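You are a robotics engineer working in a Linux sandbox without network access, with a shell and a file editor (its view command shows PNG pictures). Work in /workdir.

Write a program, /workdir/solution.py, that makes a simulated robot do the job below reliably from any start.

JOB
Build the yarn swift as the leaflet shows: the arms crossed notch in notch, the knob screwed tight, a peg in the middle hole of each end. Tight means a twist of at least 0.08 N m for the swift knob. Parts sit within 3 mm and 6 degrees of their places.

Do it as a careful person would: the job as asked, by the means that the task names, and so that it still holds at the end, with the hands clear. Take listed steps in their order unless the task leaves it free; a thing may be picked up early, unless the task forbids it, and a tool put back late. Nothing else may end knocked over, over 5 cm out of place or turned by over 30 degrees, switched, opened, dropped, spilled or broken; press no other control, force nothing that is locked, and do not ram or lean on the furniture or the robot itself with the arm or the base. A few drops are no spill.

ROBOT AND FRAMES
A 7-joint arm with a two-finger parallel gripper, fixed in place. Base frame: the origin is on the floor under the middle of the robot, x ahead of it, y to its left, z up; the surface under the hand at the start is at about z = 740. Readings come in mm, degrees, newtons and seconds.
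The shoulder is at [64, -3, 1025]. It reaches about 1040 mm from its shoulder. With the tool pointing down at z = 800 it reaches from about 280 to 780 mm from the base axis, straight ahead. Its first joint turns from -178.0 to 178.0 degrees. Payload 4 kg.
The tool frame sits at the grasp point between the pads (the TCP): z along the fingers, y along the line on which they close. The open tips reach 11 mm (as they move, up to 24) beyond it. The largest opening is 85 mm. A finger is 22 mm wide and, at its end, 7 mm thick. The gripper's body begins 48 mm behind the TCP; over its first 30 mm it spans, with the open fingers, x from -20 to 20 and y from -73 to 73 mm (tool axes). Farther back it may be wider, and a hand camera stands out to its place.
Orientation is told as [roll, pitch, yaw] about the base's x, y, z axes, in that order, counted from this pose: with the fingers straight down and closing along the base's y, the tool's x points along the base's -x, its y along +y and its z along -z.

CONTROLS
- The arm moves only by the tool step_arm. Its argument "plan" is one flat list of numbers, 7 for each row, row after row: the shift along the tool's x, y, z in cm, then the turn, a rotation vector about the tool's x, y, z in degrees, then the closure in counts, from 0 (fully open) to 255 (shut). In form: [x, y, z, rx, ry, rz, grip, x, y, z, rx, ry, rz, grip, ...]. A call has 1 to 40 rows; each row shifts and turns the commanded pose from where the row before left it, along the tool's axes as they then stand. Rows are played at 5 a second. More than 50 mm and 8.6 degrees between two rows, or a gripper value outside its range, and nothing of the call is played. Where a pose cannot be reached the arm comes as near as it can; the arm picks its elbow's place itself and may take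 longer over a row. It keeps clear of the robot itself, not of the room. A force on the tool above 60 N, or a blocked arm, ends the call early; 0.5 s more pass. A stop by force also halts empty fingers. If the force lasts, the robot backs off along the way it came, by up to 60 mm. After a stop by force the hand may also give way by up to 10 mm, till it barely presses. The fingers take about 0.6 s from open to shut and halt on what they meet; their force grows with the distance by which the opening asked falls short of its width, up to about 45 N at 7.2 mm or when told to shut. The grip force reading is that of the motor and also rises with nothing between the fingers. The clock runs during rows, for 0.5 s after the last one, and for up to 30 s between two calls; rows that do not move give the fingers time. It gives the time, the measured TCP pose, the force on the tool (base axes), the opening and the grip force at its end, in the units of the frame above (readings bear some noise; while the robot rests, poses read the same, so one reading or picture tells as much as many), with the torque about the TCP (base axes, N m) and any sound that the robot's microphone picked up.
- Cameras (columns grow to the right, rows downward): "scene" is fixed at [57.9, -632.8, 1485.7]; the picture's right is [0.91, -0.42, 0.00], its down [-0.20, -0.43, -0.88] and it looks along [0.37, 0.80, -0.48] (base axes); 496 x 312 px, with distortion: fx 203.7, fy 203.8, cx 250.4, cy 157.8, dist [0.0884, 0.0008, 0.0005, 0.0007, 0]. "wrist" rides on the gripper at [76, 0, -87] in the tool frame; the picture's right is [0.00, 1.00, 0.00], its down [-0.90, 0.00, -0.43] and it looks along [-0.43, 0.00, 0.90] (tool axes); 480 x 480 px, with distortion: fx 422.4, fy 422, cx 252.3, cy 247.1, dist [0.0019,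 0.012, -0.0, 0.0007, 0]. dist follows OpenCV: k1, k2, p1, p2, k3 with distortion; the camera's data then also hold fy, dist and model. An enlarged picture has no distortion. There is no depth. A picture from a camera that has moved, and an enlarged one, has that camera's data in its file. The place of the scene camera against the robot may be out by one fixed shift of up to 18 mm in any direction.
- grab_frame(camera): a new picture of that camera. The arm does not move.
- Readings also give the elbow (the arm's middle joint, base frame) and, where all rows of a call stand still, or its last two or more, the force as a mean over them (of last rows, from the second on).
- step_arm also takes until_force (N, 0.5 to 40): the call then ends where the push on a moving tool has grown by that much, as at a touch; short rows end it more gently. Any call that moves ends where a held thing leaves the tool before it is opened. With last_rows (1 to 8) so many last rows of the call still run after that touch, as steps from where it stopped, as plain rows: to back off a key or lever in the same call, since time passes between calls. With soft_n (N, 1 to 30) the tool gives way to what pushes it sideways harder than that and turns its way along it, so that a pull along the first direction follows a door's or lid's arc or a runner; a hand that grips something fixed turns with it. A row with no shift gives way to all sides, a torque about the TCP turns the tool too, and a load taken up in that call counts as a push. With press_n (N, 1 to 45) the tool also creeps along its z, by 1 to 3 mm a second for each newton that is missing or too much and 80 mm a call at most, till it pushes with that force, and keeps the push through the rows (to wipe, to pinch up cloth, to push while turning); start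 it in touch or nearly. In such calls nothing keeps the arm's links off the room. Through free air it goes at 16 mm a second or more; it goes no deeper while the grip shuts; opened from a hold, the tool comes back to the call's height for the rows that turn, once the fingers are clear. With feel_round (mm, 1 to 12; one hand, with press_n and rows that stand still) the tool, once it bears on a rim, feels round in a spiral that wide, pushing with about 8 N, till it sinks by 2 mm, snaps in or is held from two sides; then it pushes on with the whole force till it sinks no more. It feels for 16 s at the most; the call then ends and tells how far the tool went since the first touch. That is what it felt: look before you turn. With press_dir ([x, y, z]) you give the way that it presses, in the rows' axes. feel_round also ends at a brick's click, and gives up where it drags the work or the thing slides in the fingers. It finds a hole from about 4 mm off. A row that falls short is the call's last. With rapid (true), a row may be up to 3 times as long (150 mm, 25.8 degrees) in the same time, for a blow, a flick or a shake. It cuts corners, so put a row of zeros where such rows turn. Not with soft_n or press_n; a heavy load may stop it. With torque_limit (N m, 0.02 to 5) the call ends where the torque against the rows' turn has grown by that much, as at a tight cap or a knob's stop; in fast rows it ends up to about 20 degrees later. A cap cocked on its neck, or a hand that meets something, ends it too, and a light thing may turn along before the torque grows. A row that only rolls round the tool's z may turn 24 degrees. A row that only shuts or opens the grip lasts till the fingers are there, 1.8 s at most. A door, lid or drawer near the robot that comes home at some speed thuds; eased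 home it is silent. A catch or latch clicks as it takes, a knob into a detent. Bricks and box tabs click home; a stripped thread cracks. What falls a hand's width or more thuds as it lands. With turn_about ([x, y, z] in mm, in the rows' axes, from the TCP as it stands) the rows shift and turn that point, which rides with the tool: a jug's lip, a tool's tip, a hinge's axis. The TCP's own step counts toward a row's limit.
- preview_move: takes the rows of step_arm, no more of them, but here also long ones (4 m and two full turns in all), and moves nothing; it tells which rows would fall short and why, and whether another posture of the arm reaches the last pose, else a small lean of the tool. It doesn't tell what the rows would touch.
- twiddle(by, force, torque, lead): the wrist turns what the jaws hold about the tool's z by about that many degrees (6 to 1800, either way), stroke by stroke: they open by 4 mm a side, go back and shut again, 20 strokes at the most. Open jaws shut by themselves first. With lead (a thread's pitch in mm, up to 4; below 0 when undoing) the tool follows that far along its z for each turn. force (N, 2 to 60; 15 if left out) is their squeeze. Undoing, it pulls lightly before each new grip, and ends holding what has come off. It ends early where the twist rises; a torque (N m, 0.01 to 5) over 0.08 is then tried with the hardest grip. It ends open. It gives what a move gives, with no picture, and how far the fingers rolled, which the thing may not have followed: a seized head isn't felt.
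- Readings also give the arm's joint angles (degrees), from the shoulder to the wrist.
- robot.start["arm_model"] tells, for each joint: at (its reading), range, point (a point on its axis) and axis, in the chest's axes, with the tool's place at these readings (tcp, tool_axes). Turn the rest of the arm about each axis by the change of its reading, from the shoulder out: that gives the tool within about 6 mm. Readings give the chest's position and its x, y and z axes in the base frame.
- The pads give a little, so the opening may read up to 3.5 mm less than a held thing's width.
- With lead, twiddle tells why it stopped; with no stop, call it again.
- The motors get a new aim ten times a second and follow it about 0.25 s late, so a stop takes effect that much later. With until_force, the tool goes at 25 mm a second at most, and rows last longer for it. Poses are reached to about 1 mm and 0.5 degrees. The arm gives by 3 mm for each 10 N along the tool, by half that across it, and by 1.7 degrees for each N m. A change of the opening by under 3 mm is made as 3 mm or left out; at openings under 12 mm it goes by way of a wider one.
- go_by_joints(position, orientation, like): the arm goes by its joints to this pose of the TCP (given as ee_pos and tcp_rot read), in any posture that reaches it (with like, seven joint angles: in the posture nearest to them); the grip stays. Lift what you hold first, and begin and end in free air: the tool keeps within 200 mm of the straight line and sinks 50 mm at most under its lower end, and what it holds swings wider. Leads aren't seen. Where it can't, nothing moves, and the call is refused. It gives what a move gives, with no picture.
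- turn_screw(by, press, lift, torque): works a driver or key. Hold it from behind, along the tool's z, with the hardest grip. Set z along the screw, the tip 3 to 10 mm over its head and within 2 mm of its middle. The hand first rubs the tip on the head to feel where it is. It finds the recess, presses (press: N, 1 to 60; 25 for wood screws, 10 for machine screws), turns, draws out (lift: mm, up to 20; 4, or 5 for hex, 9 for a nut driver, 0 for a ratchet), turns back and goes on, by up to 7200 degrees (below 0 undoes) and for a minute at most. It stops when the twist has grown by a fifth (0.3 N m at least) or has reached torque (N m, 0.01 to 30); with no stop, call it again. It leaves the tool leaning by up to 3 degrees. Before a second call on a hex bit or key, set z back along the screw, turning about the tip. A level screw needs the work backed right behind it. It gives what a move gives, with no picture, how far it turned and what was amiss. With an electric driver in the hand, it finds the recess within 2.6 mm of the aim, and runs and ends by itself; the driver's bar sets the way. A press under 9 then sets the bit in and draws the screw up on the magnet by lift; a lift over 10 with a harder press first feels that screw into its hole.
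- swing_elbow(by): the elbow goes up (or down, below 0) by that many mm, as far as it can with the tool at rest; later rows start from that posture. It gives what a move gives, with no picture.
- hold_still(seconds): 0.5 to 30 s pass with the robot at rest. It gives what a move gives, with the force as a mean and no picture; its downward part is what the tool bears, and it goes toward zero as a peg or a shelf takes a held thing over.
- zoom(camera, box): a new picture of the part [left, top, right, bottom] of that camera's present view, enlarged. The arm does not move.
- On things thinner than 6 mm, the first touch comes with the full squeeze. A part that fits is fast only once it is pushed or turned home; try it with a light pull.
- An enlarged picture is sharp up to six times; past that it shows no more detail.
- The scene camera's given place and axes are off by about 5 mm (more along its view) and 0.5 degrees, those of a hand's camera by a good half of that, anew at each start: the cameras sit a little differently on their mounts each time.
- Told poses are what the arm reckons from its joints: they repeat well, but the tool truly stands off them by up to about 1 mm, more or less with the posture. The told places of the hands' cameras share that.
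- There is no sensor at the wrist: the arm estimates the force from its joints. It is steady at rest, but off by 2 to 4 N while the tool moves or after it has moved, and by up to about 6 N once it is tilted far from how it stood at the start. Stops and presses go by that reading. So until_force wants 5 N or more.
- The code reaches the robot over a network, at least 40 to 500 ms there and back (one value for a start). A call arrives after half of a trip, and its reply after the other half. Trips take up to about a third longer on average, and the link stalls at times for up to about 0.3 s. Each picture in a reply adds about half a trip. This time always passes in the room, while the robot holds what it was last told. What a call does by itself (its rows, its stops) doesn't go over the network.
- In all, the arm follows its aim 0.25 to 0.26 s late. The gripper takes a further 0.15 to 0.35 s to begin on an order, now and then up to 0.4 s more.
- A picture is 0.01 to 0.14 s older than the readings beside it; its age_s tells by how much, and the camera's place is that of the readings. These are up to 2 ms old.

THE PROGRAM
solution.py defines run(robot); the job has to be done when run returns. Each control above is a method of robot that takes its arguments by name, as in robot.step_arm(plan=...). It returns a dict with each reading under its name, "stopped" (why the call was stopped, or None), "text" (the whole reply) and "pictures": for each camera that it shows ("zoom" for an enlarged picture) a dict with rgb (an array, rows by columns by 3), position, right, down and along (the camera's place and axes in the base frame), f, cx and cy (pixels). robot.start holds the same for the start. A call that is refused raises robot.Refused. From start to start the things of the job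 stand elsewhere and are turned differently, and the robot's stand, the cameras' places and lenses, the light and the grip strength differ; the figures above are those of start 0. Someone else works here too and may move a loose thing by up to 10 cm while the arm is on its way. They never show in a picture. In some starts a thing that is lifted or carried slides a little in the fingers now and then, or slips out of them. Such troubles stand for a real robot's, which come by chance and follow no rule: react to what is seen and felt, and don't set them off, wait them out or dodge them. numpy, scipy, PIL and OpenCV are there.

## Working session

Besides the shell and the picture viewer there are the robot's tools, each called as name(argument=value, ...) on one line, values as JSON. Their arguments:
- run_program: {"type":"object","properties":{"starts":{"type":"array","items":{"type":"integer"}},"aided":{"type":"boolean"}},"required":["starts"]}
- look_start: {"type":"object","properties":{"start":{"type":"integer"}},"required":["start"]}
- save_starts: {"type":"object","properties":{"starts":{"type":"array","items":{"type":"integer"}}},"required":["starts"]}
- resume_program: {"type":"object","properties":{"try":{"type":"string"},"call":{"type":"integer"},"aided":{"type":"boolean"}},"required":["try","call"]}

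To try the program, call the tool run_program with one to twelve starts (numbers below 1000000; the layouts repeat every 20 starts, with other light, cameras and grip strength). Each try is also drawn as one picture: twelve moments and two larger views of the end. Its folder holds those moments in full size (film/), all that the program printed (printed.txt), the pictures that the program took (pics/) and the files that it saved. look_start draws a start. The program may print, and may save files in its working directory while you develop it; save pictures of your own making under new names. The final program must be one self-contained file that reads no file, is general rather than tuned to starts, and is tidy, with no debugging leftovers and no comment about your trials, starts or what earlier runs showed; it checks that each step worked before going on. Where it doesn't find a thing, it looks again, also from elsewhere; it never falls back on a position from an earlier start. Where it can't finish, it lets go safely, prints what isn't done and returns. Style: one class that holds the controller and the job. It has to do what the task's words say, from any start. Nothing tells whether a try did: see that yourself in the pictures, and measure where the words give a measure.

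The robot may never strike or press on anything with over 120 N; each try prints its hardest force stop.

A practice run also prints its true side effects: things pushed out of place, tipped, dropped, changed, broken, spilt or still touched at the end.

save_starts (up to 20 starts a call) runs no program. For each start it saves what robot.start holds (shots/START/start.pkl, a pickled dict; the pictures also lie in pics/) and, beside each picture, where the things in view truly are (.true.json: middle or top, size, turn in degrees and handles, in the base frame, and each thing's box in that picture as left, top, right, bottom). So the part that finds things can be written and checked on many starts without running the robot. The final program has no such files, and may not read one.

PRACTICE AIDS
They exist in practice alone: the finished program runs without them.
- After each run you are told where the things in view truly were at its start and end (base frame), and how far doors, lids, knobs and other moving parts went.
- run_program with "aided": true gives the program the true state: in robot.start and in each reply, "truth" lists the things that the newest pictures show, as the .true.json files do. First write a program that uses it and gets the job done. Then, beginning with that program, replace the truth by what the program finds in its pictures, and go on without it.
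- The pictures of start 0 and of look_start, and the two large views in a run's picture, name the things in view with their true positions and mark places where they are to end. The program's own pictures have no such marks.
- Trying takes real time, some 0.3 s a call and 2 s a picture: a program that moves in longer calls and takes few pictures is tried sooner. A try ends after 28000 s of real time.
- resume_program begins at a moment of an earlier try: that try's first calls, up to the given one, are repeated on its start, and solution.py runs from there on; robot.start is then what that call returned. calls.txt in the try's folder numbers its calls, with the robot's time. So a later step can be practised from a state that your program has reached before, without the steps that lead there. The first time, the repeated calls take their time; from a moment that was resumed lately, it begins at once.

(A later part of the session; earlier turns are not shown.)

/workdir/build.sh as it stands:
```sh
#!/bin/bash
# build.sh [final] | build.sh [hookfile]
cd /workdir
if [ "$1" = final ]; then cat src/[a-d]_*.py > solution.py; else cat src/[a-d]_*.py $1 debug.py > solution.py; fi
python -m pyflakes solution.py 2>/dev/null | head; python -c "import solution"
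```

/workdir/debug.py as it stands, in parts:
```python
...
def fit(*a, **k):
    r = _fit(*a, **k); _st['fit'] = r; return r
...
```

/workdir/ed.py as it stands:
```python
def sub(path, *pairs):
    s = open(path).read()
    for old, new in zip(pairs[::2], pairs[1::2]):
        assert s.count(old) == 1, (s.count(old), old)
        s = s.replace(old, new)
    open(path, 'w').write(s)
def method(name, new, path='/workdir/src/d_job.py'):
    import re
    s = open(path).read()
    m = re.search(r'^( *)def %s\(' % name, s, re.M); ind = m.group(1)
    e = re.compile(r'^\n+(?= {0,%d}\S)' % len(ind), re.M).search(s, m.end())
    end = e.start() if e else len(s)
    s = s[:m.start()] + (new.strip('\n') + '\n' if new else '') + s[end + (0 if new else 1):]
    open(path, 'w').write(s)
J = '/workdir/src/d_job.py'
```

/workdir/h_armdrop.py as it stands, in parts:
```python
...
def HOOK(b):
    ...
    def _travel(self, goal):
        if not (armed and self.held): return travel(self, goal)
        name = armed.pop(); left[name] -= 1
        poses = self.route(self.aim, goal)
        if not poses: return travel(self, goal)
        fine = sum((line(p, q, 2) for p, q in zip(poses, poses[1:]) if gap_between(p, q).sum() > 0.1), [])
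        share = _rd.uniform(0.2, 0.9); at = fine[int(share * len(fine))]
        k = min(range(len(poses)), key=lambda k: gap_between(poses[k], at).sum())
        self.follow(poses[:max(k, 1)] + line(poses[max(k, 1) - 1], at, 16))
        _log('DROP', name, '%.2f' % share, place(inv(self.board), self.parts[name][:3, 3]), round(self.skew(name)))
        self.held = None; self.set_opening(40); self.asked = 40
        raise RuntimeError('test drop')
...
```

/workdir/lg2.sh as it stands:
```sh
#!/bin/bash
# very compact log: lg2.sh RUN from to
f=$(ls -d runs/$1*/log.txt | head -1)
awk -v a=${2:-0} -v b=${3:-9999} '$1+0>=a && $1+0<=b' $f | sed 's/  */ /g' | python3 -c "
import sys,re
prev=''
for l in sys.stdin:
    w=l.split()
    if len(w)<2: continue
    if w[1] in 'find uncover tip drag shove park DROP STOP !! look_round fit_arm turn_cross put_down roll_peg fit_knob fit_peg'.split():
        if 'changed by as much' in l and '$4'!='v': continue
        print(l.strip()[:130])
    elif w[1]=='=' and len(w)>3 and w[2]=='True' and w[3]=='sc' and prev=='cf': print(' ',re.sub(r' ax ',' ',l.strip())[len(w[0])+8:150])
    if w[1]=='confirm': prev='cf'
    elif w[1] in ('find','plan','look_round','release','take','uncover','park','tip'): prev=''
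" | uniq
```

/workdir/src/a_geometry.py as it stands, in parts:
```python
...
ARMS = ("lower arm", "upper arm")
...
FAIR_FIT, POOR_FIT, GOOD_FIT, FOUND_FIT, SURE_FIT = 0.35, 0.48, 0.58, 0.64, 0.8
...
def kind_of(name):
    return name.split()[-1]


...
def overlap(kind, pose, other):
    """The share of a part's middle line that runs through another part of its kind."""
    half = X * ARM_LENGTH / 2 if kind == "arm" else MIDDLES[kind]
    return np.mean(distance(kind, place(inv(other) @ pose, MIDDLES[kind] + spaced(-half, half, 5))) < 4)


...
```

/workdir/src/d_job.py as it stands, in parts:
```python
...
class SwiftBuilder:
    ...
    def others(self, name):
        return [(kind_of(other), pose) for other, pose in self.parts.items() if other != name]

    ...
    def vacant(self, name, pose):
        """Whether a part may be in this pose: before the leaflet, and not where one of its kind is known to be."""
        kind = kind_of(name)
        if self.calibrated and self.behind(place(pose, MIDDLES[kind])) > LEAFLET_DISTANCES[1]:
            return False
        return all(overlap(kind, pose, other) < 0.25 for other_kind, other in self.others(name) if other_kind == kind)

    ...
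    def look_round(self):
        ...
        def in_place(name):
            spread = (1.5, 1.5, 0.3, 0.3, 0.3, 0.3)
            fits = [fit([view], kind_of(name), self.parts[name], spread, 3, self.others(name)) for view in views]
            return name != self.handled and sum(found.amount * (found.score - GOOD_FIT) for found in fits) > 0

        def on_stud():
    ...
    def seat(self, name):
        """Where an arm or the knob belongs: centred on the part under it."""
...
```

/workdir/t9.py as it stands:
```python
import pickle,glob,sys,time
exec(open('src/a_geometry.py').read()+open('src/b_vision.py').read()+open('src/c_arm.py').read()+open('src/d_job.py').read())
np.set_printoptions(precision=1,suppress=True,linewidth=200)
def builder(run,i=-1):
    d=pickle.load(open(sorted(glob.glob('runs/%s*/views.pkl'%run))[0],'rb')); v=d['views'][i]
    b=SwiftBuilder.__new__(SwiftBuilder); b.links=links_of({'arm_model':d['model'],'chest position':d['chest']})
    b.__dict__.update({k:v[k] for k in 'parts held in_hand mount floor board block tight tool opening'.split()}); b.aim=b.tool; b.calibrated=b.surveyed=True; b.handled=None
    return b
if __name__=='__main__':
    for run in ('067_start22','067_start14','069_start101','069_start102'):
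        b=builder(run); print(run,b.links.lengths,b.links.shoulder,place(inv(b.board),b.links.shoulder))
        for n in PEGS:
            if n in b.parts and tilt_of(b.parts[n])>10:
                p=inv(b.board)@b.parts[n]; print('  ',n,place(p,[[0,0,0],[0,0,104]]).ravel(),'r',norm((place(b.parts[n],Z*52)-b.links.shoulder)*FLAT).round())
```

```bash
cd /workdir; cat > /tmp/e.py <<'E'
from ed import *
sub(J,'''            spread = (1.5, 1.5, 0.3, 0.3, 0.3, 0.3)
            fits = [fit([view], kind_of(name), self.parts[name], spread, 3, self.others(name)) for view in views]
            return name != self.handled and sum(found.amount * (found.score - GOOD_FIT) for found in fits) > 0
''','''            if name == self.handled or not self.vacant(name, self.parts[name]):
                return False
            spread = (1.5, 1.5, 0.3, 0.3, 0.3, 0.3)
            fits = [fit([view], kind_of(name), self.parts[name], spread, 3, self.others(name)) for view in views]
            return sum(found.amount * (found.score - GOOD_FIT) for found in fits) > 0
''')
E
PYTHONPATH=. python /tmp/e.py; cat > t31.py <<'E'
from t9 import *
b=builder('083_start301'); P=b.parts
print({n:b.vacant(n,P[n]) for n in P})
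lo=b.seat('lower arm'); P['lower arm']=lo; P['upper arm']=b.seat('upper arm'); print(overlap('arm',lo,P['upper arm']), {n:b.vacant(n,P[n]) for n in ARMS})
E
python t31.py; sed -i 's/_rd.uniform(0.2, 0.9)/_rd.uniform(0.3, 0.9)/' h_armdrop.py; ./build.sh h_armdrop.py
```

```text
{'foot': True, 'first peg': True, 'second peg': True, 'third peg': True, 'fourth peg': True, 'knob': True, 'lower arm': True, 'upper arm': True}
0.075 {'lower arm': True, 'upper arm': True}
```

run_program(starts=[326,303,308,313], aided=true)

```text
start 326: the program ran to its end; ended at 307 s after 138 calls; force stops 0; side effects: none; picture: runs/084_start326/film.png
truly, at the start (base frame, mm): swift arm middle [395.0, 127.0, 758.0], turned -45.0 degrees; swift arm middle [436.0, 167.0, 758.0], turned -45.0 degrees; swift peg middle [296.0, 374.0, 802.0], turned -45.0 degrees; swift peg middle [254.0, 417.0, 802.0], turned -45.0 degrees; swift peg middle [346.0, 424.0, 802.0], turned -45.0 degrees; swift peg middle [303.0, 466.0, 802.0], turned -45.0 degrees; swift knob middle [612.0, 13.0, 762.0], turned 180.0 degrees; yarn swift project board middle [491.0, 222.0, 752.0], turned -45.0 degrees; swift foot middle [515.0, 247.0, 785.0], turned -45.0 degrees
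truly, at the end (base frame, mm): swift arm middle [516.0, 247.0, 798.0], turned -45.0 degrees; swift arm middle [516.0, 248.0, 798.0], turned 45.0 degrees; swift peg middle [296.0, 374.0, 802.0], turned -45.0 degrees; swift peg middle [254.0, 417.0, 802.0], turned -45.0 degrees; swift peg middle [346.0, 424.0, 802.0], turned -45.0 degrees; swift peg middle [303.0, 466.0, 802.0], turned -45.0 degrees; swift knob middle [612.0, 13.0, 762.0], turned 180.0 degrees; swift foot middle [515.0, 247.0, 785.0], turned -45.0 degrees; yarn swift project board middle [491.0, 222.0, 752.0], turned -45.0 degrees; yarn swift leaflet middle [744.0, 458.0, 873.0], turned -40.0 degrees
Trying again, as test drop.
Trying again, as test drop.
CRASH

start 303: the program ran to its end; ended at 611 s after 212 calls; force stops 0; side effects: none; picture: runs/084_start303/film.png
truly, at the start (base frame, mm): swift arm middle [395.0, 339.0, 758.0], turned -45.0 degrees; swift arm middle [436.0, 379.0, 758.0], turned -45.0 degrees; swift peg middle [296.0, 586.0, 802.0], turned -45.0 degrees; swift peg middle [254.0, 629.0, 802.0], turned -45.0 degrees; swift peg middle [346.0, 636.0, 802.0], turned -45.0 degrees; swift peg middle [303.0, 678.0, 802.0], turned -45.0 degrees; swift knob middle [634.0, 314.0, 762.0], turned -101.0 degrees; yarn swift project board middle [491.0, 434.0, 752.0], turned -45.0 degrees; swift foot middle [515.0, 459.0, 785.0], turned -45.0 degrees
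truly, at the end (base frame, mm): swift arm middle [515.0, 459.0, 798.0], turned -44.0 degrees; swift arm middle [515.0, 459.0, 798.0], turned -135.0 degrees; swift peg middle [296.0, 586.0, 802.0], turned -45.0 degrees; swift peg middle [254.0, 629.0, 802.0], turned -45.0 degrees; swift peg middle [346.0, 636.0, 802.0], turned -45.0 degrees; swift peg middle [303.0, 678.0, 802.0], turned -45.0 degrees; swift knob middle [634.0, 314.0, 762.0], turned -101.0 degrees; swift foot middle [516.0, 459.0, 785.0], turned -45.0 degrees; yarn swift project board middle [491.0, 434.0, 752.0], turned -45.0 degrees; yarn swift leaflet middle [739.0, 653.0, 873.0], turned -44.0 degrees
Trying again, as test drop.
Trying again, as the lower arm slipped out of the fingers.
Trying again, as test drop.
CRASH

start 308: the program ran to its end; ended at 1066 s after 407 calls; force stops 0; side effects: none; picture: runs/084_start308/film.png
truly, at the start (base frame, mm): swift arm middle [360.0, 233.0, 758.0], turned -45.0 degrees; swift arm middle [400.0, 273.0, 758.0], turned -45.0 degrees; swift peg middle [261.0, 480.0, 802.0], turned -45.0 degrees; swift peg middle [218.0, 523.0, 802.0], turned -45.0 degrees; swift peg middle [310.0, 530.0, 802.0], turned -45.0 degrees; swift peg middle [268.0, 572.0, 802.0], turned -45.0 degrees; swift knob middle [661.0, 262.0, 762.0], turned 129.0 degrees; swift foot middle [480.0, 353.0, 785.0], turned -45.0 degrees; yarn swift project board middle [455.0, 328.0, 752.0], turned -45.0 degrees
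truly, at the end (base frame, mm): swift arm middle [480.0, 353.0, 798.0], turned -44.0 degrees; swift arm middle [480.0, 353.0, 798.0], turned 45.0 degrees; swift peg middle [261.0, 480.0, 802.0], turned -45.0 degrees; swift peg middle [219.0, 523.0, 802.0], turned -45.0 degrees; swift peg middle [310.0, 530.0, 802.0], turned -45.0 degrees; swift peg middle [268.0, 572.0, 802.0], turned -45.0 degrees; swift knob middle [661.0, 262.0, 762.0], turned 129.0 degrees; swift foot middle [480.0, 353.0, 785.0], turned -45.0 degrees; yarn swift project board middle [455.0, 328.0, 752.0], turned -45.0 degrees; yarn swift leaflet middle [594.0, 645.0, 873.0], turned -51.0 degrees
Trying again, as the lower arm slipped out of the fingers.
Trying again, as row 1 steps farther than a row can; nothing moved.
Trying again, as the lower arm slipped out of the fingers.
Trying again, as the upper arm slipped out of the fingers.
Trying again, as the upper arm slipped out of the fingers.
CRASH

start 313: the program ran to its end; ended at 553 s after 229 calls; force stops 0; side effects: none; picture: runs/084_start313/film.png
truly, at the start (base frame, mm): swift arm middle [395.0, 197.0, 758.0], turned -45.0 degrees; swift arm middle [436.0, 238.0, 758.0], turned -45.0 degrees; swift peg middle [296.0, 445.0, 802.0], turned -45.0 degrees; swift peg middle [254.0, 487.0, 802.0], turned -45.0 degrees; swift peg middle [346.0, 494.0, 802.0], turned -45.0 degrees; swift peg middle [303.0, 537.0, 802.0], turned -45.0 degrees; swift knob middle [737.0, 160.0, 762.0], turned -155.0 degrees
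truly, at the end (base frame, mm): swift arm middle [515.0, 317.0, 798.0], turned -44.0 degrees; swift arm middle [515.0, 317.0, 798.0], turned 46.0 degrees; swift peg middle [296.0, 445.0, 802.0], turned -45.0 degrees; swift peg middle [254.0, 487.0, 802.0], turned -45.0 degrees; swift peg middle [346.0, 494.0, 802.0], turned -45.0 degrees; swift peg middle [303.0, 537.0, 802.0], turned -45.0 degrees; swift knob middle [737.0, 160.0, 762.0], turned -155.0 degrees; swift foot middle [515.0, 317.0, 785.0], turned -45.0 degrees; yarn swift project board middle [491.0, 293.0, 752.0], turned -45.0 degrees; yarn swift leaflet middle [744.0, 540.0, 873.0], turned -38.0 degrees
Trying again, as test drop.
Trying again, as test drop.
CRASH
```

```bash
cd /workdir; ./lg2.sh 084_start308 100 | grep -vE "roll_peg|uncover" | cut -c1-135; echo; ./lg2.sh 084_start303 100 | grep -vE "roll_peg|uncover" | cut -c1-120
```

```text
104.8 STOP stopped in row 7: the held thing left the tool None [378.1, 296.7, 843.2] [-1.0, 0.3, 0.6]
104.8 !! fit_arm RuntimeError('the lower arm slipped out of the fingers')
113.9 look_round
122.7 find lower arm
  sc 0.85 n 130 [364.97 242.48 761.34] [-42.02 -38.96 -0. ] h 132.8 err [-1. -0.5 -0.7] tilt 90 yaw -47.0
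142.3 fit_arm lower arm
142.3 tip lower arm
142.3 park lower arm
187.2 put_down
205.7 find lower arm
  sc 0.79 n 128 [386.16 187.04 761.5 ] [-40.53 -40.42 -2.63] h 134.9 err [-0.8 0. -0.5] tilt 90 yaw -45.0
224.1 tip lower arm
224.1 park lower arm
281.1 put_down
299.9 find lower arm
  sc 0.87 n 128 [384.91 186.97 761.34] [-40.76 -40.27 -0. ] h 134.7 err [-1.1 -1. -0.7] tilt 90 yaw -45.0
320.2 tip lower arm
357.8 !! tip Refused('row 1 steps farther than a row can; nothing moved') Traceback (most recent call last):
370.4 look_round
379.2 find lower arm
  sc 0.73 n 127 [386.06 186.95 761.76] [-41.1 -39.77 -3.47] h 134.1 err [-0.9 -0. -0.2] tilt 90 yaw -46.0
400.2 fit_arm lower arm
400.2 tip lower arm
400.2 park lower arm
464.5 put_down
483.7 find lower arm
  sc 0.79 n 127 [385.43 188.51 761.92] [-40.47 -40.5 -2.15] h 135.0 err [-0.6 -0.5 -0.1] tilt 90 yaw -45.0
505.7 tip lower arm
505.7 park lower arm
543.6 put_down
561.8 find lower arm
  sc 0.78 n 128 [385.15 187.9 761.83] [-40.62 -40.33 -2.66] h 134.8 err [ 0.1 -0.1 -0.2] tilt 90 yaw -45.0
585.2 tip lower arm
585.2 park lower arm
624.3 put_down
642.0 find lower arm
  sc 0.84 n 126 [384.49 187.28 761.62] [-40.48 -40.5 -2.25] h 135.0 err [-0.5 -0.7 -0.4] tilt 90 yaw -45.0
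665.0 tip lower arm
665.0 park lower arm
705.4 put_down
722.6 find lower arm
  sc 0.80 n 128 [383.73 188.33 762.14] [-40.64 -40.33 -2.3 ] h 134.8 err [-0.3 0.3 0.1] tilt 90 yaw -45.0
744.6 tip lower arm
744.6 park lower arm
782.6 STOP stopped in row 7: the held thing left the tool None [361.0, 209.8, 812.1] [-1.7, 1.2, -0.4]
782.6 !! feel_to RuntimeError('the lower arm slipped out of the fingers')
794.4 look_round
803.1 find lower arm
  sc 0.83 n 128 [382.39 189.02 761.34] [-40.67 -40.36 0. ] h 134.8 err [-1.6 0. -0.7] tilt 90 yaw -45.0
820.2 fit_arm lower arm
820.2 tip lower arm
903.6 fit_arm upper arm
915.5 STOP stopped in row 6: the held thing left the tool None [377.5, 295.0, 797.8] [-1.5, 1.0, 0.0]
915.5 !! feel_to RuntimeError('the upper arm slipped out of the fingers')
925.4 look_round
934.1 find upper arm
  sc 0.95 n 364 [399.61 272.59 757.33] [ 0. -0. -57.3] h 134.8 err [-1.4 -0.4 -0.7] tilt 180 yaw -45.0
954.0 fit_arm upper arm
980.7 STOP stopped in row 17: the held thing left the tool None [400.8, 328.1, 862.2] [-1.8, 0.1, -1.0]
980.7 !! fit_arm RuntimeError('the upper arm slipped out of the fingers')
988.0 look_round
996.8 find upper arm
  sc 0.94 n 364 [417.99 257.93 757.33] [ -0. 0. -57.3] h 152.3 err [-1. -0.1 -0.7] tilt 180 yaw -27.0
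1017.7 fit_arm upper arm
1060.7 STOP stopped in row 2: it sank and bears again, or is held from two sides None [456.2, 330.4, 813.5] [-1.8, -0.3, 0.6]

100.9 park knob
100.9 fit_arm lower arm
131.1 DROP lower arm 0.42 [ 0.12 -126.76 65.29] 0
132.7 !! fit_arm RuntimeError('test drop')
143.5 look_round
155.2 find lower arm
  sc 0.74 n 127 [413.54 355.49 762.81] [-40.57 -40.29 -3.78] h 134.8 err [0.5 0.5 0.8] tilt 90 yaw -45.0
180.1 park knob
180.1 fit_arm lower arm
180.1 tip lower arm
180.1 park lower arm
223.7 put_down
244.0 find lower arm
  sc 0.92 n 127 [365.15 348.29 762.2 ] [-40.4 -40.64 -0. ] h 135.2 err [ 0.1 -0.7 0.2] tilt 90 yaw -45.0
268.2 tip lower arm
341.7 STOP stopped in row 7: the held thing left the tool None [402.7, 342.5, 806.1] [0.2, -0.8, -2.1]
341.7 !! feel_to RuntimeError('the lower arm slipped out of the fingers')
353.1 look_round
365.2 find lower arm
  sc 0.96 n 363 [380.61 363.95 758.19] [-0. 0. 57.3] h 135.4 err [-0.4 -0. 0.2] tilt 0 yaw -45.0
388.2 park knob
388.2 fit_arm lower arm
453.0 STOP stopped in row 2: it sank and bears again, or is held from two sides None [538.4, 437.1, 827.1] [-1.3, -0.2, 
478.2 park knob
478.2 fit_arm upper arm
501.3 DROP upper arm 0.52 [ 9.52 -66.58 96.01] -32
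502.9 !! fit_arm RuntimeError('test drop')
512.3 look_round
524.1 find upper arm
  sc 0.96 n 364 [428.81 395.39 758.2 ] [ 0. -0. -57.3] h 117.4 err [-0.2 -0.6 0.2] tilt 180 yaw -62.0
548.0 park knob
548.0 fit_arm upper arm
603.3 STOP stopped in row 2: it sank and bears again, or is held from two sides None [492.6, 436.0, 817.3] [-0.4, -0.7, 
```

```bash
cd /workdir; ls; wc -l src/*.py; cat build.sh; cat ed.py; awk 'length>120{print FILENAME": "FNR}' src/*.py
```

```text
an_fling.py
an_peg.py
an_peg2.py
an_peg3.py
an_r.py
an_servo.py
an_settle.py
an_z.py
arms.pkl
base.py
build.sh
debug.py
dev.py
e1.py
ea.py
ed.py
es.sh
exp_carry.py
exp_drop.py
exp_rel.py
exp_rock.py
final_074.py
g1.py
g2.py
h_armdrop.py
h_drop.py
h_loop.py
h_loop2.py
h_none.py
h_servo.py
h_slide.py
h_survey.py
h_tip.py
h_x.py
last.sh
lg.sh
lg2.sh
log.txt
mkarms.py
mkpairs.py
mkpegs.py
mkstate.py
mo.py
model.py
mont.py
pairs.pkl
pegs.pkl
pics
prof.py
pt.sh
runs
shots
solution.py
src
src_031
src_036
src_038
src_050
src_056
src_067
src_072
src_073
src_079
start0
state.py
t.py
t10.py
t11.py
t12.py
t13.py
t14.py
t15.py
t16.py
t17.py
t17b.py
t18.py
t19.py
t2.py
t20.py
t21.py
t22.py
t23.py
t24.py
t25.py
t26.py
t27.py
t28.py
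t29.py
t3.py
t30.py
t31.py
t4.py
t5.py
t6.py
t7.py
t8.py
t9.py
t_cal.py
t_det.py
t_z.py
t_z2.py
t_z3.py
t_z4.py
tv.py
v
v217.py
vis0.py
   337 src/a_geometry.py
   328 src/b_vision.py
    63 src/c_arm.py
  1330 src/d_job.py
  2058 total
#!/bin/bash
# build.sh [final] | build.sh [hookfile]
cd /workdir
if [ "$1" = final ]; then cat src/[a-d]_*.py > solution.py; else cat src/[a-d]_*.py $1 debug.py > solution.py; fi
python -m pyflakes solution.py 2>/dev/null | head; python -c "import solution"
def sub(path, *pairs):
    s = open(path).read()
    for old, new in zip(pairs[::2], pairs[1::2]):
        assert s.count(old) == 1, (s.count(old), old)
        s = s.replace(old, new)
    open(path, 'w').write(s)
def method(name, new, path='/workdir/src/d_job.py'):
    import re
    s = open(path).read()
    m = re.search(r'^( *)def %s\(' % name, s, re.M); ind = m.group(1)
    e = re.compile(r'^\n+(?= {0,%d}\S)' % len(ind), re.M).search(s, m.end())
    end = e.start() if e else len(s)
    s = s[:m.start()] + (new.strip('\n') + '\n' if new else '') + s[end + (0 if new else 1):]
    open(path, 'w').write(s)
J = '/workdir/src/d_job.py'
```

```bash
cd /workdir; cat src/d_job.py | sed -n 1,520p
```

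```text
# ---------------------------------------------------------------- ways to hold and to lay parts

def arm_grasps(pose):
    """Tool poses across an arm, each with a cost: best beside its notch, with the camera over the bore."""
    square = min(pose[:3, 1], pose[:3, 2], key=lambda axis: abs(axis[2]))
    acrosses = [square] + [unit(np.cross(Z, pose[:3, 0]))] * int(abs(square[2]) > 0.2)
    depths = (17, 23) if abs(pose[2, 2]) > 0.9 else (25, 30.5)
    holds = [(32, 0), (50, 0), (40, 20), (70, 0), (45, -20)] + [(offset, 0) for offset in (85, 110, 135, 165)]
    for (rank, ((offset, lean), across, depth)), side in product(enumerate(product(holds, acrosses, depths)), (1, -1)):
        x = side * pose[:3, 0]
        z = np.cross(x, across) * -np.sign(np.cross(x, across)[2])
        y = np.cross(z, x)
        cost = 2 * rank + 12 * (depth != depths[0])
        yield cost, pose_of(pose[:3, 3] - offset * x - depth * z, turn(y * lean) @ np.c_[x, y, z])


def turned_grasps(kind, pose):
    """Tool poses that close squarely on a turned part's axis, each with a cost. Rolled round it, they reach farther."""
    axis, standing = pose[:3, 2], abs(pose[2, 2]) > 0.95
    yaws = range(0, 360, 15) if standing else (heading(axis), heading(-axis))
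    rolls = (0,) if standing else (0, 9, -9, 16, -16)
    if axis[2] > 0.95:
        offset, heights = (0, 0, 0), GRIP_HEIGHTS[kind][:1]
        leans = (15, 20, 25, 30, 10, 45, 0) if kind == "peg" else (0, 20, 35)
    else:
        offset, heights, leans = (4, 0, -17), GRIP_HEIGHTS[kind], (-28, -15, 0, -40, 15, 30, 50)
    for (rank, (roll, height, lean)), yaw in product(enumerate(product(rolls, heights, leans)), yaws):
        axes = tool_axes(yaw, lean)
        axes = turn(axis * roll) @ swing(axes[:, 1], axes[:, 1] - axes[:, 1] @ axis * axis) @ axes
        yield 2 * rank, pose_of(place(pose, Z * height) + axes @ offset, axes)


def balanced(pose, tool):
    """Whether a grasp is near enough to a part's middle to lift it; farther out, an arm twists out of the fingers."""
    return norm((tool - pose)[:2, 3]) < 88


def section_of(pose):
    """The width and the height of an arm as it lies."""
    return (ARM_WIDTH, ARM_HEIGHT) if abs(pose[2, 2]) > 0.7 else (ARM_HEIGHT, ARM_WIDTH)


def tipping(pose, way, offset, yaw):
    """Tool poses that tilt a lying arm onto its long edge, those that then hook it over, and its pose after that."""
    (width, height), axis = section_of(pose), np.cross(Z, way)
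    edge = pose[:3, 3] + way * width / 2 - Z * height / 2
    fingertip = pose_of(edge + offset * axis - way * width + Z * (height - TIPPING_BITE))
    grip = pose_of(fingertip[:3, 3] + way * width / 2 + Z * fingertip_reach(width), tool_axes(heading(axis) + yaw))
    tilting = [orbited(grip, edge, angle, axis) for angle in np.linspace(0, TIPPING_TILT, 8)]
    arc = [orbited(fingertip, edge, angle, axis)[:3, 3]
           for angle in np.linspace(TIPPING_TILT, heading((height, width)) + 15, 8)]
    hooking = [shifted(tilting[-1], point - arc[0] + way * TIPPING_SLACK / 2) for point in arc]
    hooking += [hooking[-1] @ pose_of(-back * Z) for back in (10, 20, 30)]
    return tilting, hooking, orbited(pose, edge, 90, axis)


def spun(pose, axis, step=15):
    return [nudged(pose, np.r_[0, 0, 0, axis * angle]) for angle in range(0, 360, step)]


def orbited(pose, centre, angle, axis=Z):
    """The pose turned about a line through a point."""
    return pose_of(centre, turn(axis * angle)) @ pose_of(-centre) @ pose


def onto_axis(pose, target):
    """A turned part's pose moved by the least turn onto that of a target."""
    return pose_of(target[:3, 3], swing(pose[:3, 2], target[:3, 2]) @ pose[:3, :3])


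class SwiftBuilder:
    """Drives the robot and builds the swift. A RuntimeError is a mishap to look into and then try again."""

    def __init__(self, robot):
        self.robot = robot
        self.links = links_of(robot.start)
        self.parts = {}
        self.held = self.handled = self.in_hand = self.board = self.block = None
        self.floor = TABLE + BOARD_THICKNESS
        self.asked = WIDE_OPEN
        self.calibrated = self.surveyed = self.tight = self.heard_fall = False
        self.note(robot.start)
        self.mount = self.told_mount = told_mount(robot.start["pictures"]["wrist"], self.tool)
        self.hints = self.glance(robot.start["pictures"]["scene"])

    # ------------------------------------------------------------ moving

    def note(self, reply):
        """Take in the readings of a call, and tell why it stopped."""
        axes = Rotation.from_euler("xyz", reply["tcp_rot"], degrees=True).as_matrix() @ tool_axes(0)
        self.tool, self.force, self.opening = pose_of(reply["ee_pos"], axes), reply["ft_force"], reply["grip_width"]
        self.aim = self.tool
        self.heard_fall |= "thud" in str(reply.get("heard"))
        if self.held:
            self.parts[self.held] = self.tool @ self.in_hand
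            if self.opening < 8:
                name, self.held = self.held, None
                raise RuntimeError(f"the {name} slipped out of the fingers")
        return reply.get("stopped")

    def follow(self, poses, gain=0.4, **options):
        """Play the steps between these poses, and come to rest.

        The joints stick and slip, so only part of the error that is left goes into the start of the next move.
        """
        closure = max(0, round(255 * (1 - self.asked / WIDE_OPEN)))
        rows, reached = [], poses[0]
        for pose in poses[1:] + poses[-1:]:
            step = inv(reached) @ pose
            shift, rotation = step[:3, 3].round(1), turn_of(step[:3, :3]).round(2)
            rows.append([*shift / 10, *rotation, closure])
            reached = reached @ pose_of(shift, turn(rotation))
        for first in range(0, len(rows), 40):
            stopped = self.note(self.robot.step_arm(plan=np.ravel(rows[first:first + 40]).tolist(), **options))
            if stopped:
                return stopped
        if "press_n" not in options and (gap_between(self.tool, reached) < (3, 2)).all():
            self.aim = nudged(reached, gain * (len(poses) > 1) * difference(self.tool, reached))
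        return None

    def move(self, goal, step=20, **options):
        return self.follow(line(self.aim, goal, step), **options)

    def rise(self, height, step=20):
        self.move(raised(self.aim, height), step)

    def set_opening(self, opening):
        if opening != self.asked:
            self.asked = opening
            self.follow([self.aim])

    def settle(self, goal, rises=(), again=3):
        """Come down on a pose by way of these heights over it, and land anew while the hand ends beside it."""
        for rise in (*rises, 0):
            self.move(raised(goal, rise), 8)
        for _ in range(again):
            if (np.abs(difference(self.tool, goal)) < (0.35, 0.35, 0.5, 0.35, 0.35, 0.35)).all():
                break
            self.follow(line(self.aim, raised(goal, 2.5), 8) + line(raised(goal, 2.5), goal, 8))

    def feel_to(self, goal, step=5, limit=8):
        """Move gently to a pose; False where something is in the way."""
        before, last = self.force, self.tool
        for attempt in range(6):
            if not self.move(goal, step, until_force=limit):
                return gap_between(self.tool, goal)[0] < 4
            if norm(np.subtract(self.force, before)) > limit or attempt and gap_between(self.tool, last)[0] < 1:
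                break
            last = self.tool
        return gap_between(self.tool, goal)[0] < 1

    def route(self, start, goal):
        """The lowest clear way: straight up, across, and straight down."""
        step = 16 if self.held else 30
        lowest = min(start[2, 3], goal[2, 3])
        for height, long_way in product(np.arange(lowest, max(lowest + 1, TABLE + 360), 12), (False, True)):
            above = [raised(pose, max(0, height - pose[2, 3])) for pose in (start, goal)]
            legs = line(start, above[0], step), line(*above, step, long_way), line(above[1], goal, step)
            poses = sum(legs, [])
            if passable(self.links, poses) and all(self.free(pose) for pose in legs[1][:1] + legs[1][::-1]):
                return poses
        return None

    def travel(self, goal):
        poses = self.route(self.aim, goal)
        if not poses:
            legs = [self.route(self.aim, self.hub()), self.route(self.hub(), goal)]
            if not all(legs):
                raise RuntimeError("there is no clear way")
            poses = legs[0] + legs[1]
        stopped = self.follow(poses)
        if stopped or (gap_between(self.tool, goal) > (6, 3)).any():
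            raise RuntimeError(f"the hand did not arrive: {stopped or 'out of reach'}")

    def hub(self):
        """A high pose in the middle of the work, with room to turn."""
        outward = unit(((self.hints[0] if self.board is None else self.board[:3, 3]) - self.links.shoulder) * FLAT)
        return pose_of(self.links.shoulder * FLAT + 470 * outward + Z * (TABLE + 330), tool_axes(heading(-outward), 15))

    def unwind(self):
        """Rise, and go by the joints to the hub with the elbow straight up."""
        self.rise(max(0, TABLE + 240 - self.tool[2, 3]))
        goal = self.hub()
        angles = Rotation.from_matrix(goal[:3, :3] @ tool_axes(0)).as_euler("xyz", degrees=True)
        try:
            self.note(self.robot.go_by_joints(position=goal[:3, 3].tolist(), orientation=angles.tolist(),
                                              like=posture(self.links, goal).tolist()))
        except self.robot.Refused:
            self.move(goal)

    # ------------------------------------------------------------ room to move

    def ground(self, points, margin=4):
        """The height of the table, the board or the pegs' block under points, or within a margin round them."""
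        if self.board is None:
            return np.full(np.shape(points)[:-1], self.floor)
        local = place(inv(self.board), points)[..., :2]
        on_board = ((local > BOARD_EDGES[0] - margin) & (local < BOARD_EDGES[1] + margin)).all(axis=-1)
        heights = np.where(on_board, self.floor, TABLE)
        if self.block is not None:
            heights = heights + BLOCK_HEIGHT * (np.abs(local - self.block) < (BLOCK_SIZE + margin) / 2).all(axis=-1)
        return heights

    def behind(self, points):
        """How far points lie behind the foot, towards the leaflet."""
        return (points - self.board[:3, 3]) @ self.board[:3, 1]

    def leaflet(self):
        """How far behind the foot the leaflet stands at the least; it is beyond any peg that has rolled up to it."""
        ends = [end for name in self.parts.keys() & PEGS for end in place(self.parts[name], [0 * Z, PEG_LENGTH * Z])]
        return max([LEAFLET_DISTANCES[0]] + [self.behind(end) + 6 for end in ends])

    def handy(self, point):
        """Whether a hand that points straight down reaches a point with ease."""
        return norm((point - self.links.shoulder) * FLAT) < self.links.lengths[:2].sum() - 45

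    def room(self, tool, opening, skip=None, load=None):
        """How far the hand and its load are from the other parts and the leaflet, and how high over the ground."""
        boxes = hand_boxes(opening)
        corners = place(tool, box_corners(boxes))
        if load is not None:
            corners = np.r_[corners, place(tool @ load, SURFACES[kind_of(skip)])]
        gaps = [100.0]
        if self.board is not None:
            gaps.append((self.leaflet() + LEAFLET_SLOPE * (corners[:, 2] - TABLE) - self.behind(corners)).min())
        for kind, pose in self.others(skip):
            points = place(pose, SURFACES[kind])
            points = points[points[:, 2] > corners[:, 2].min() - 40]
            gaps.append(box_distance(boxes, place(inv(tool), points)).min(initial=100))
            if load is not None:
                gaps.append(distance(kind_of(skip), place(inv(tool @ load), points)).min(initial=100))
        return min(gaps), (corners[:, 2] - self.ground(corners)).min()

    def free(self, tool):
        """Whether the hand as it is may pass through this pose."""
        gap, height = self.room(tool, self.opening, self.held, self.in_hand if self.held else None)
        return gap > 12 and height > 25

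    def accessible(self, tool, opening, margin, skip=None):
        """Whether the open hand can come straight down to this pose."""
        rooms = (self.room(raised(tool, rise), opening, skip) for rise in (0, 20, 45, HOVER))
        return (np.isfinite(strain(self.links, raised(tool, HOVER)))
                and all(gap > margin and height > 1.5 for gap, height in rooms))

    # ------------------------------------------------------------ seeing

    def others(self, name):
        return [(kind_of(other), pose) for other, pose in self.parts.items() if other != name]

    def look(self, point=None, width=None):
        """A picture from the wrist; with a width, an enlarged one of so many mm round a point."""
        if width is None:
            picture = self.robot.grab_frame(camera="wrist")["pictures"]["wrist"]
        else:
            whole = make_view(self.robot.start["pictures"]["wrist"], self.tool, self.opening, self.mount)
            picture = self.robot.zoom(camera="wrist", box=box_round(whole, point, width))["pictures"]["zoom"]
        return make_view(picture, self.tool, self.opening, self.mount)

    def viewpoint(self, target, span, aside=0, lean=25):
        """A pose that has a point in the middle of the picture, as near to the wish as the arm and the room allow."""
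        outward = heading(self.links.shoulder - target)
        changes = product((0, 25, -25, 50, -50, 80, -80, 120, -120), (0, 12, -12, 24, -25, 36), (0, 60, 120))
        for more_aside, more_lean, farther in sorted(changes, key=lambda change: np.abs(change) @ (1, 2, 1)):
            axes = tool_axes(outward + aside + more_aside, lean + more_lean)
            sight = axes @ self.mount[:3, 2]
            tool = pose_of(target - (span + farther) * sight - axes @ self.mount[:3, 3], axes)
            if np.isfinite(strain(self.links, tool)) and (np.array(self.room(tool, self.opening)) > (25, 50)).all():
                return tool
        return None

    def looks(self, *wishes, width=None):
        """Pictures from those of the wished viewpoints that can be reached."""
        for target, *wish in wishes:
            tool = self.viewpoint(target, *wish)
            if tool is None:
                continue
            try:
                self.travel(tool)
            except RuntimeError:
                self.unwind()
            else:
                yield self.look(target, width)

    def refit(self, name, views, spread, reach, guesses=()):
        """Correct a part's pose from pictures, trying other guesses too; False where they do not show it."""
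        found = max((fit(views, kind_of(name), guess, spread, reach, self.others(name))
                     for guess in (self.parts[name], *guesses)), key=lambda found: found.score * (found.amount > 12))
        if found.score > GOOD_FIT and found.amount > 12:
            self.parts[name] = found.pose
            return True
        return False

    def still_there(self, name, view):
        """Follow small moves of a part that rests on something, and make sure which way an arm's notch looks."""
        flipped = lookalikes("arm", self.parts[name], 180)[1:] if name in ARMS else ()
        return self.refit(name, [view], (3, 3, 0.3, 0.2, 0.2, 2), 4, flipped)

    def check_hold(self, views):
        """Measure how the held part sits in the fingers, where it may have slid or swung."""
        def best(slides, spread, reach):
            guesses = [self.tool @ pose_of((x, 0, z), turn(Y * angle)) @ self.in_hand for angle, (x, z) in slides]
            fits = [fit(views, kind_of(self.held), guess, spread, reach, self.others(self.held), self.tool)
                    for guess in guesses]
            return max((found for found in fits if found.amount >= 0.5 * fits[0].amount),
                       key=lambda found: found.score + 0.03 * (found is fits[0]))

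        found = best(product((0, 4, -4), [(0, 0)]), (1.5, 0.5, 1.5, 0.6, 2, 0.6), 2.5)
        if found.score < GOOD_FIT + 0.1:
            slid = best(product((0, 8, -8, 18, -18), ((0, 0), (-4, 8), (8, 0), (-8, 0))), (6, 0.6, 6, 0.6, 8, 0.6), 6)
            found = max(found, slid, key=lambda found: found.score)
        if found.score < POOR_FIT:
            raise RuntimeError(f"the {self.held} does not show in the fingers as it should")
        self.parts[self.held], self.in_hand = found.pose, inv(self.tool) @ found.pose

    # ------------------------------------------------------------ finding

    def glance(self, picture):
        """Where to look first: the places within reach where the scene camera shows the foot's colour, then below."""
        view = make_view(picture, self.tool, self.opening, told_mount(picture, self.tool))
        points = find_blobs(view, "foot", self.floor, 65, 0.08) + [self.tool[:3, 3] * FLAT + Z * self.floor]
        return [point for point in points[:-1] if 300 < norm((point - self.links.shoulder) * FLAT) < 800] + points[-1:]

    def guesses(self, kind, view, point, turns, height=0):
        """Poses, in these turns and at a height over the ground, of a part whose middle shows at a point."""
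        sight = (point - view.camera[:3, 3]) / (point[2] - view.camera[2, 3])
        poses = [resting(kind, axes, point * FLAT + Z * (self.ground(point) + height)) for axes in turns]
        return [shifted(pose, sight * FLAT * (place(pose, MIDDLES[kind])[2] - point[2])) for pose in poses]

    def sightings(self, name, view):
        """For each thing in a picture that may be this part, the poses that it may have."""
        kind, others = kind_of(name), self.others(name)
        if kind == "foot":
            return [[pose_of(point * FLAT + Z * self.floor + shift) for shift in (*ring(6) * 28, *ring(3) * 8)]
                    for point in find_blobs(view, kind, self.floor + 10, 65, 0.08)]
        if kind == "knob":
            turns = [np.eye(3), turn(X * 180)] + [turn(Z * angle) @ turn(Y * 90) for angle in range(0, 360, 45)]
            lying = [self.guesses(kind, view, point, turns)
                     for point in find_blobs(view, kind, self.floor + 15, 15, 0.15, others)]
            return lying + ([[raised(self.seat(name), rise) for rise in (0, 6, 12)]] if self.cross() else [])
        if kind == "peg":
            turns = [turn(Z * way) @ turn(Y * tilt) for way, tilt in product((0, 180), (90, 65, 115))]
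            lying = [self.guesses(kind, view, middle, turn(Z * angle) @ turns)
                     + self.guesses(kind, view, middle, turn(Z * angle) @ turns[::3], WASHER_TOP + ARM_HEIGHT)
                     for middle, angle in find_lying_pegs(view, self.floor + 9, others)]
            heads = find_heads([view], *field_of(view, self.floor + PEG_LENGTH))
            holes = [[self.hole(arm, end)] for arm, end in HOLES if self.seated(arm)]
            return lying + [[pose_of(head - Z * PEG_LENGTH)] for head in heads] + holes
        turns, heights = [turn(X * roll) for roll in (0, 180, 90, 270)], ARM_LAYERS[::3 if self.surveyed else 4]
        lying = [[pose for along, height in product((0, 25, -25), heights) for pose in
                  self.guesses(kind, view, middle + along * direction(angle), turn(Z * angle) @ turns, height)]
                 for middle, angle in find_arms(view, self.floor + 15)]
        return lying + ([spun(self.seat("lower arm"), Z, 6)[:30]] if self.surveyed and "foot" in self.parts else [])

    def vacant(self, name, pose):
        """Whether a part may be in this pose: before the leaflet, and not where one of its kind is known to be."""
        kind = kind_of(name)
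        if self.calibrated and self.behind(place(pose, MIDDLES[kind])) > LEAFLET_DISTANCES[1]:
            return False
        return all(overlap(kind, pose, other) < 0.25 for other_kind, other in self.others(name) if other_kind == kind)

    def unrest(self, name, pose):
        """How far a part in this pose would hang in the air or lie sunk in the bench.

        An arm needs something under each of its halves, or under its middle. A lost arm may be what lies there.
        """
        def drop(points):
            height = (points[:, 2] - self.ground(points)).min()
            gaps = [distance(kind, place(inv(other), points - 4 * Z)).min() + 4 for kind, other in self.others(name)]
            lost = [abs(height - ARM_HEIGHT) for arm in ARMS if arm != name and arm not in self.parts]
            return min([height] + gaps + lost)

        local = SURFACES[kind_of(name)]
        points = place(pose, local)
        halves = [points[side * local[:, 0] > -NOTCH] for side in (1, -1)]
        sunk = np.minimum(self.ground(points, -4), self.floor) - points[:, 2]
        return max(*map(drop, halves), sunk.max())

    def rough_fits(self, name, views, guesses, reach=14, level=False):
        """Fits from each guess, the best first. More outline counts for more, and so does resting on something."""
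        kind = kind_of(name)
        spread = (15, 15, 3, 1, 1, 0.01) if kind == "foot" else (15, 15, *((0.05,) * 3 if level else (6, 8, 8)), 12)
        fits = [fit(views, kind, guess, spread, 8 if kind == "knob" else reach, self.others(name)) for guess in guesses]
        fits = [found for found in fits if found.amount > 20 and self.vacant(name, found.pose)]
        for found in fits:
            found.score += 0.06 * np.log(found.amount / max(other.amount for other in fits))
            if kind == "arm":
                found.score *= min(1, found.amount / (ARM_OUTLINE * len(views)))
            if len(views) > 1:
                found.score -= np.clip(0.03 * (self.unrest(name, found.pose) - 2), 0, 0.4 if kind == "arm" else 0.2)
        return sorted(fits, key=lambda found: -found.score)

    def lay(self, name, views):
        """Take a part that nearly lies level on the ground as lying exactly so, where the pictures agree."""
        kind, pose = kind_of(name), self.parts[name]
        self.parts[name] = levelled(kind, pose, self.ground(place(pose, MIDDLES[kind])))
        near = (gap_between(self.parts[name], pose) < ((8, 12) if kind == "knob" else (3, 2))).all()
        if not (near and self.refit(name, views, (3, 3, 0.05, 0.05, 0.05, 2), 3)):
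            self.parts[name] = pose

    def search_arm(self, name, views, fits):
        """Improve on the fits of an arm, by rolling it, sliding it lengthwise and laying it on what may be under it.

        A fit that is wrong in these ways still follows some long edges, so the amount that is borne out counts too.
        """
        def merit(found):
            return found.amount * found.score ** 3

        def rolls(pose):
            return self.rough_fits(name, views, lookalikes("arm", pose, 30))

        def slides(pose):
            return self.rough_fits(name, views, [stance @ pose_of(along * X) for stance in lookalikes("arm", pose)[:2]
                                                 for along in range(-160, 161, 16)])

        def layers(pose):
            turns = [levelled("arm", rolled, 0)[:3, :3] for rolled in lookalikes("arm", pose)]
            laid = sum((self.guesses("arm", views[0], pose[:3, 3], turns, height) for height in ARM_LAYERS), [])
            return self.rough_fits(name, views, laid, level=True)

        for vary in (layers, slides, rolls, layers):
            best = max(fits, key=merit)
            if vary is rolls or merit(best) < ARM_OUTLINE * len(views):
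                fits = fits + vary(best.pose)
        return max(fits, key=merit)

    def confirm(self, name, guesses, again=True):
        """Look closely, from two sides once the camera is calibrated, and take the guess that fits best."""
        kind = kind_of(name)
        middle = place(guesses[0], MIDDLES[kind])
        far = norm((middle - self.links.shoulder) * FLAT) > 0.65 * self.links.lengths[:2].sum()
        wishes = [(middle, 320, 0, 25), (middle, 320, 30, 50) if far else (middle, 320, 60, 0)]
        if kind == "arm":
            across = wrap(2 * (heading(guesses[0][:3, 0]) + 90 - heading(self.links.shoulder - middle))) / 2
            wishes = [(middle, 410, across, 25), (middle, 380, across, 0)]
        views = list(self.looks(*wishes[:1 + self.calibrated], width={"knob": 110, "peg": 170}.get(kind)))
        fits = self.rough_fits(name, views, guesses)
        if fits and kind == "arm":
            fits = [self.search_arm(name, views, fits)]
        elif fits:
            fits += self.rough_fits(name, views, lookalikes(kind, fits[0].pose))
        if kind == "peg" and len(views) > 1 and all(found.score < SURE_FIT for found in fits):
            fits += self.rough_fits(name, views, [find_tumbled_peg(views, middle, self.others(name))], 2)
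        best = max(fits, key=lambda found: found.score, default=None)
        # The foot is like nothing else on the bench, and a fallen arm may hide much of it.
        if best is None or best.score < (POOR_FIT if kind == "foot" and self.surveyed else FOUND_FIT):
            return False
        if again and norm(place(best.pose, MIDDLES[kind]) - middle) > 100:
            return self.confirm(name, [best.pose], again=False)
        self.parts[name] = best.pose
        self.lay(name, views)
        return True

    def sweep(self, near=None):
        """Pictures of the whole bench, beginning near a point: from above, then from the side."""
        if self.board is None:
            ahead = heading(self.hints[0] - self.links.shoulder)
            targets = self.hints + [self.links.shoulder * FLAT + 560 * direction(ahead + aside) + Z * self.floor
                                    for aside in (25, -25, 50, -50)]
        else:
            targets = list(place(self.board, [(x, y, 0) for y in (-70, 90) for x in (0, 170, -170, 330, -330)]))
        if near is not None:
            targets = [near * FLAT + Z * self.floor] + sorted(targets, key=lambda target: norm(target - near))
        for span, aside, lean in ((460, 0, 25), (340, 80, 5)):
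            yield from self.looks(*[(target, span, aside, lean) for target in targets])

    def find(self, name, near=None):
        """Find a part near a point or where it last was, or else anywhere on the bench."""
        kind, last = kind_of(name), self.parts.pop(name, None)
        likely, tried = [], []
        if last is not None:
            near = place(last, MIDDLES[kind])
            likely = [[last], [levelled(kind, pose, self.ground(near)) for pose in lookalikes(kind, last)]]
        for view in self.sweep(near):
            groups = [self.rough_fits(name, [view], guesses) for guesses in self.sightings(name, view) + likely]
            for fits in sorted(filter(None, groups), key=lambda fits: -fits[0].score):
                spot, score = place(fits[0].pose, MIDDLES[kind]) * FLAT, fits[0].score
                if score > max([FAIR_FIT] + [old + 0.05 for other, old in tried if norm(other - spot) < 40]):
                    if self.confirm(name, [found.pose for found in fits[:10]]):
                        return
                    tried.append((spot, score))
        raise LookupError(f"the {name} is nowhere to be seen")

    def seek(self, name):
        """Find a part that is not needed just now."""
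        try:
            self.find(name)
        except LookupError as trouble:
            print(f"Going on, though {trouble}.")

    def find_lost(self, names):
        """Find those of these parts whose places are not known, and tell which they were."""
        lost = [name for name in names if name not in self.parts]
        for name in lost:
            self.find(name, place(self.board, -130 * Y))
        return lost

    def sort_arms(self):
        """The arms are alike: the lower one is that whose notch looks up, else the topmost, else the foremost."""
        def rank(pose):
            return round(tilt_of(pose) / 90), self.behind(pose[:3, 3]) - 30 * pose[2, 3]

        if set(ARMS) <= self.parts.keys():
            self.parts.update(zip(ARMS, sorted((self.parts[name] for name in ARMS), key=rank)))

    def find_pegs(self):
        """Find the pegs that stand in their block, and the board's direction from their pattern."""
        for view in self.sweep(place(self.board, X * BOARD_EDGES[0, 0] * 0.8)):
            for centre in find_blobs(view, "peg", self.floor + BLOCK_HEIGHT, 60, 0.1, self.others(None)):
                top = centre * FLAT + Z * (self.floor + 1 + PEG_LENGTH)
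                views = list(self.looks((top, 190, 0, 25), (top, 190, 70, 15)))
                fits = [fit(views, "peg", pose_of(head - Z * PEG_LENGTH), (3, 3, 0.3, 0.1, 0.1, 0.01), 3)
                        for head in find_heads(views, top, 200)] if views else []
                fits = sorted((found for found in fits if found.score > GOOD_FIT), key=lambda found: -found.score)
                if len(fits) >= 3:
                    self.parts.update(zip(PEGS, [found.pose for found in fits]))
                    places = [found.pose[:3, 3] for found in fits[:4]]
                    errors = [wrap(4 * (heading(b - a) - heading(self.board[:3, 0]))) / 4
                              for a, b in combinations(places, 2) if np.abs(norm(b - a) - PEG_SPACINGS).min() < 3]
```

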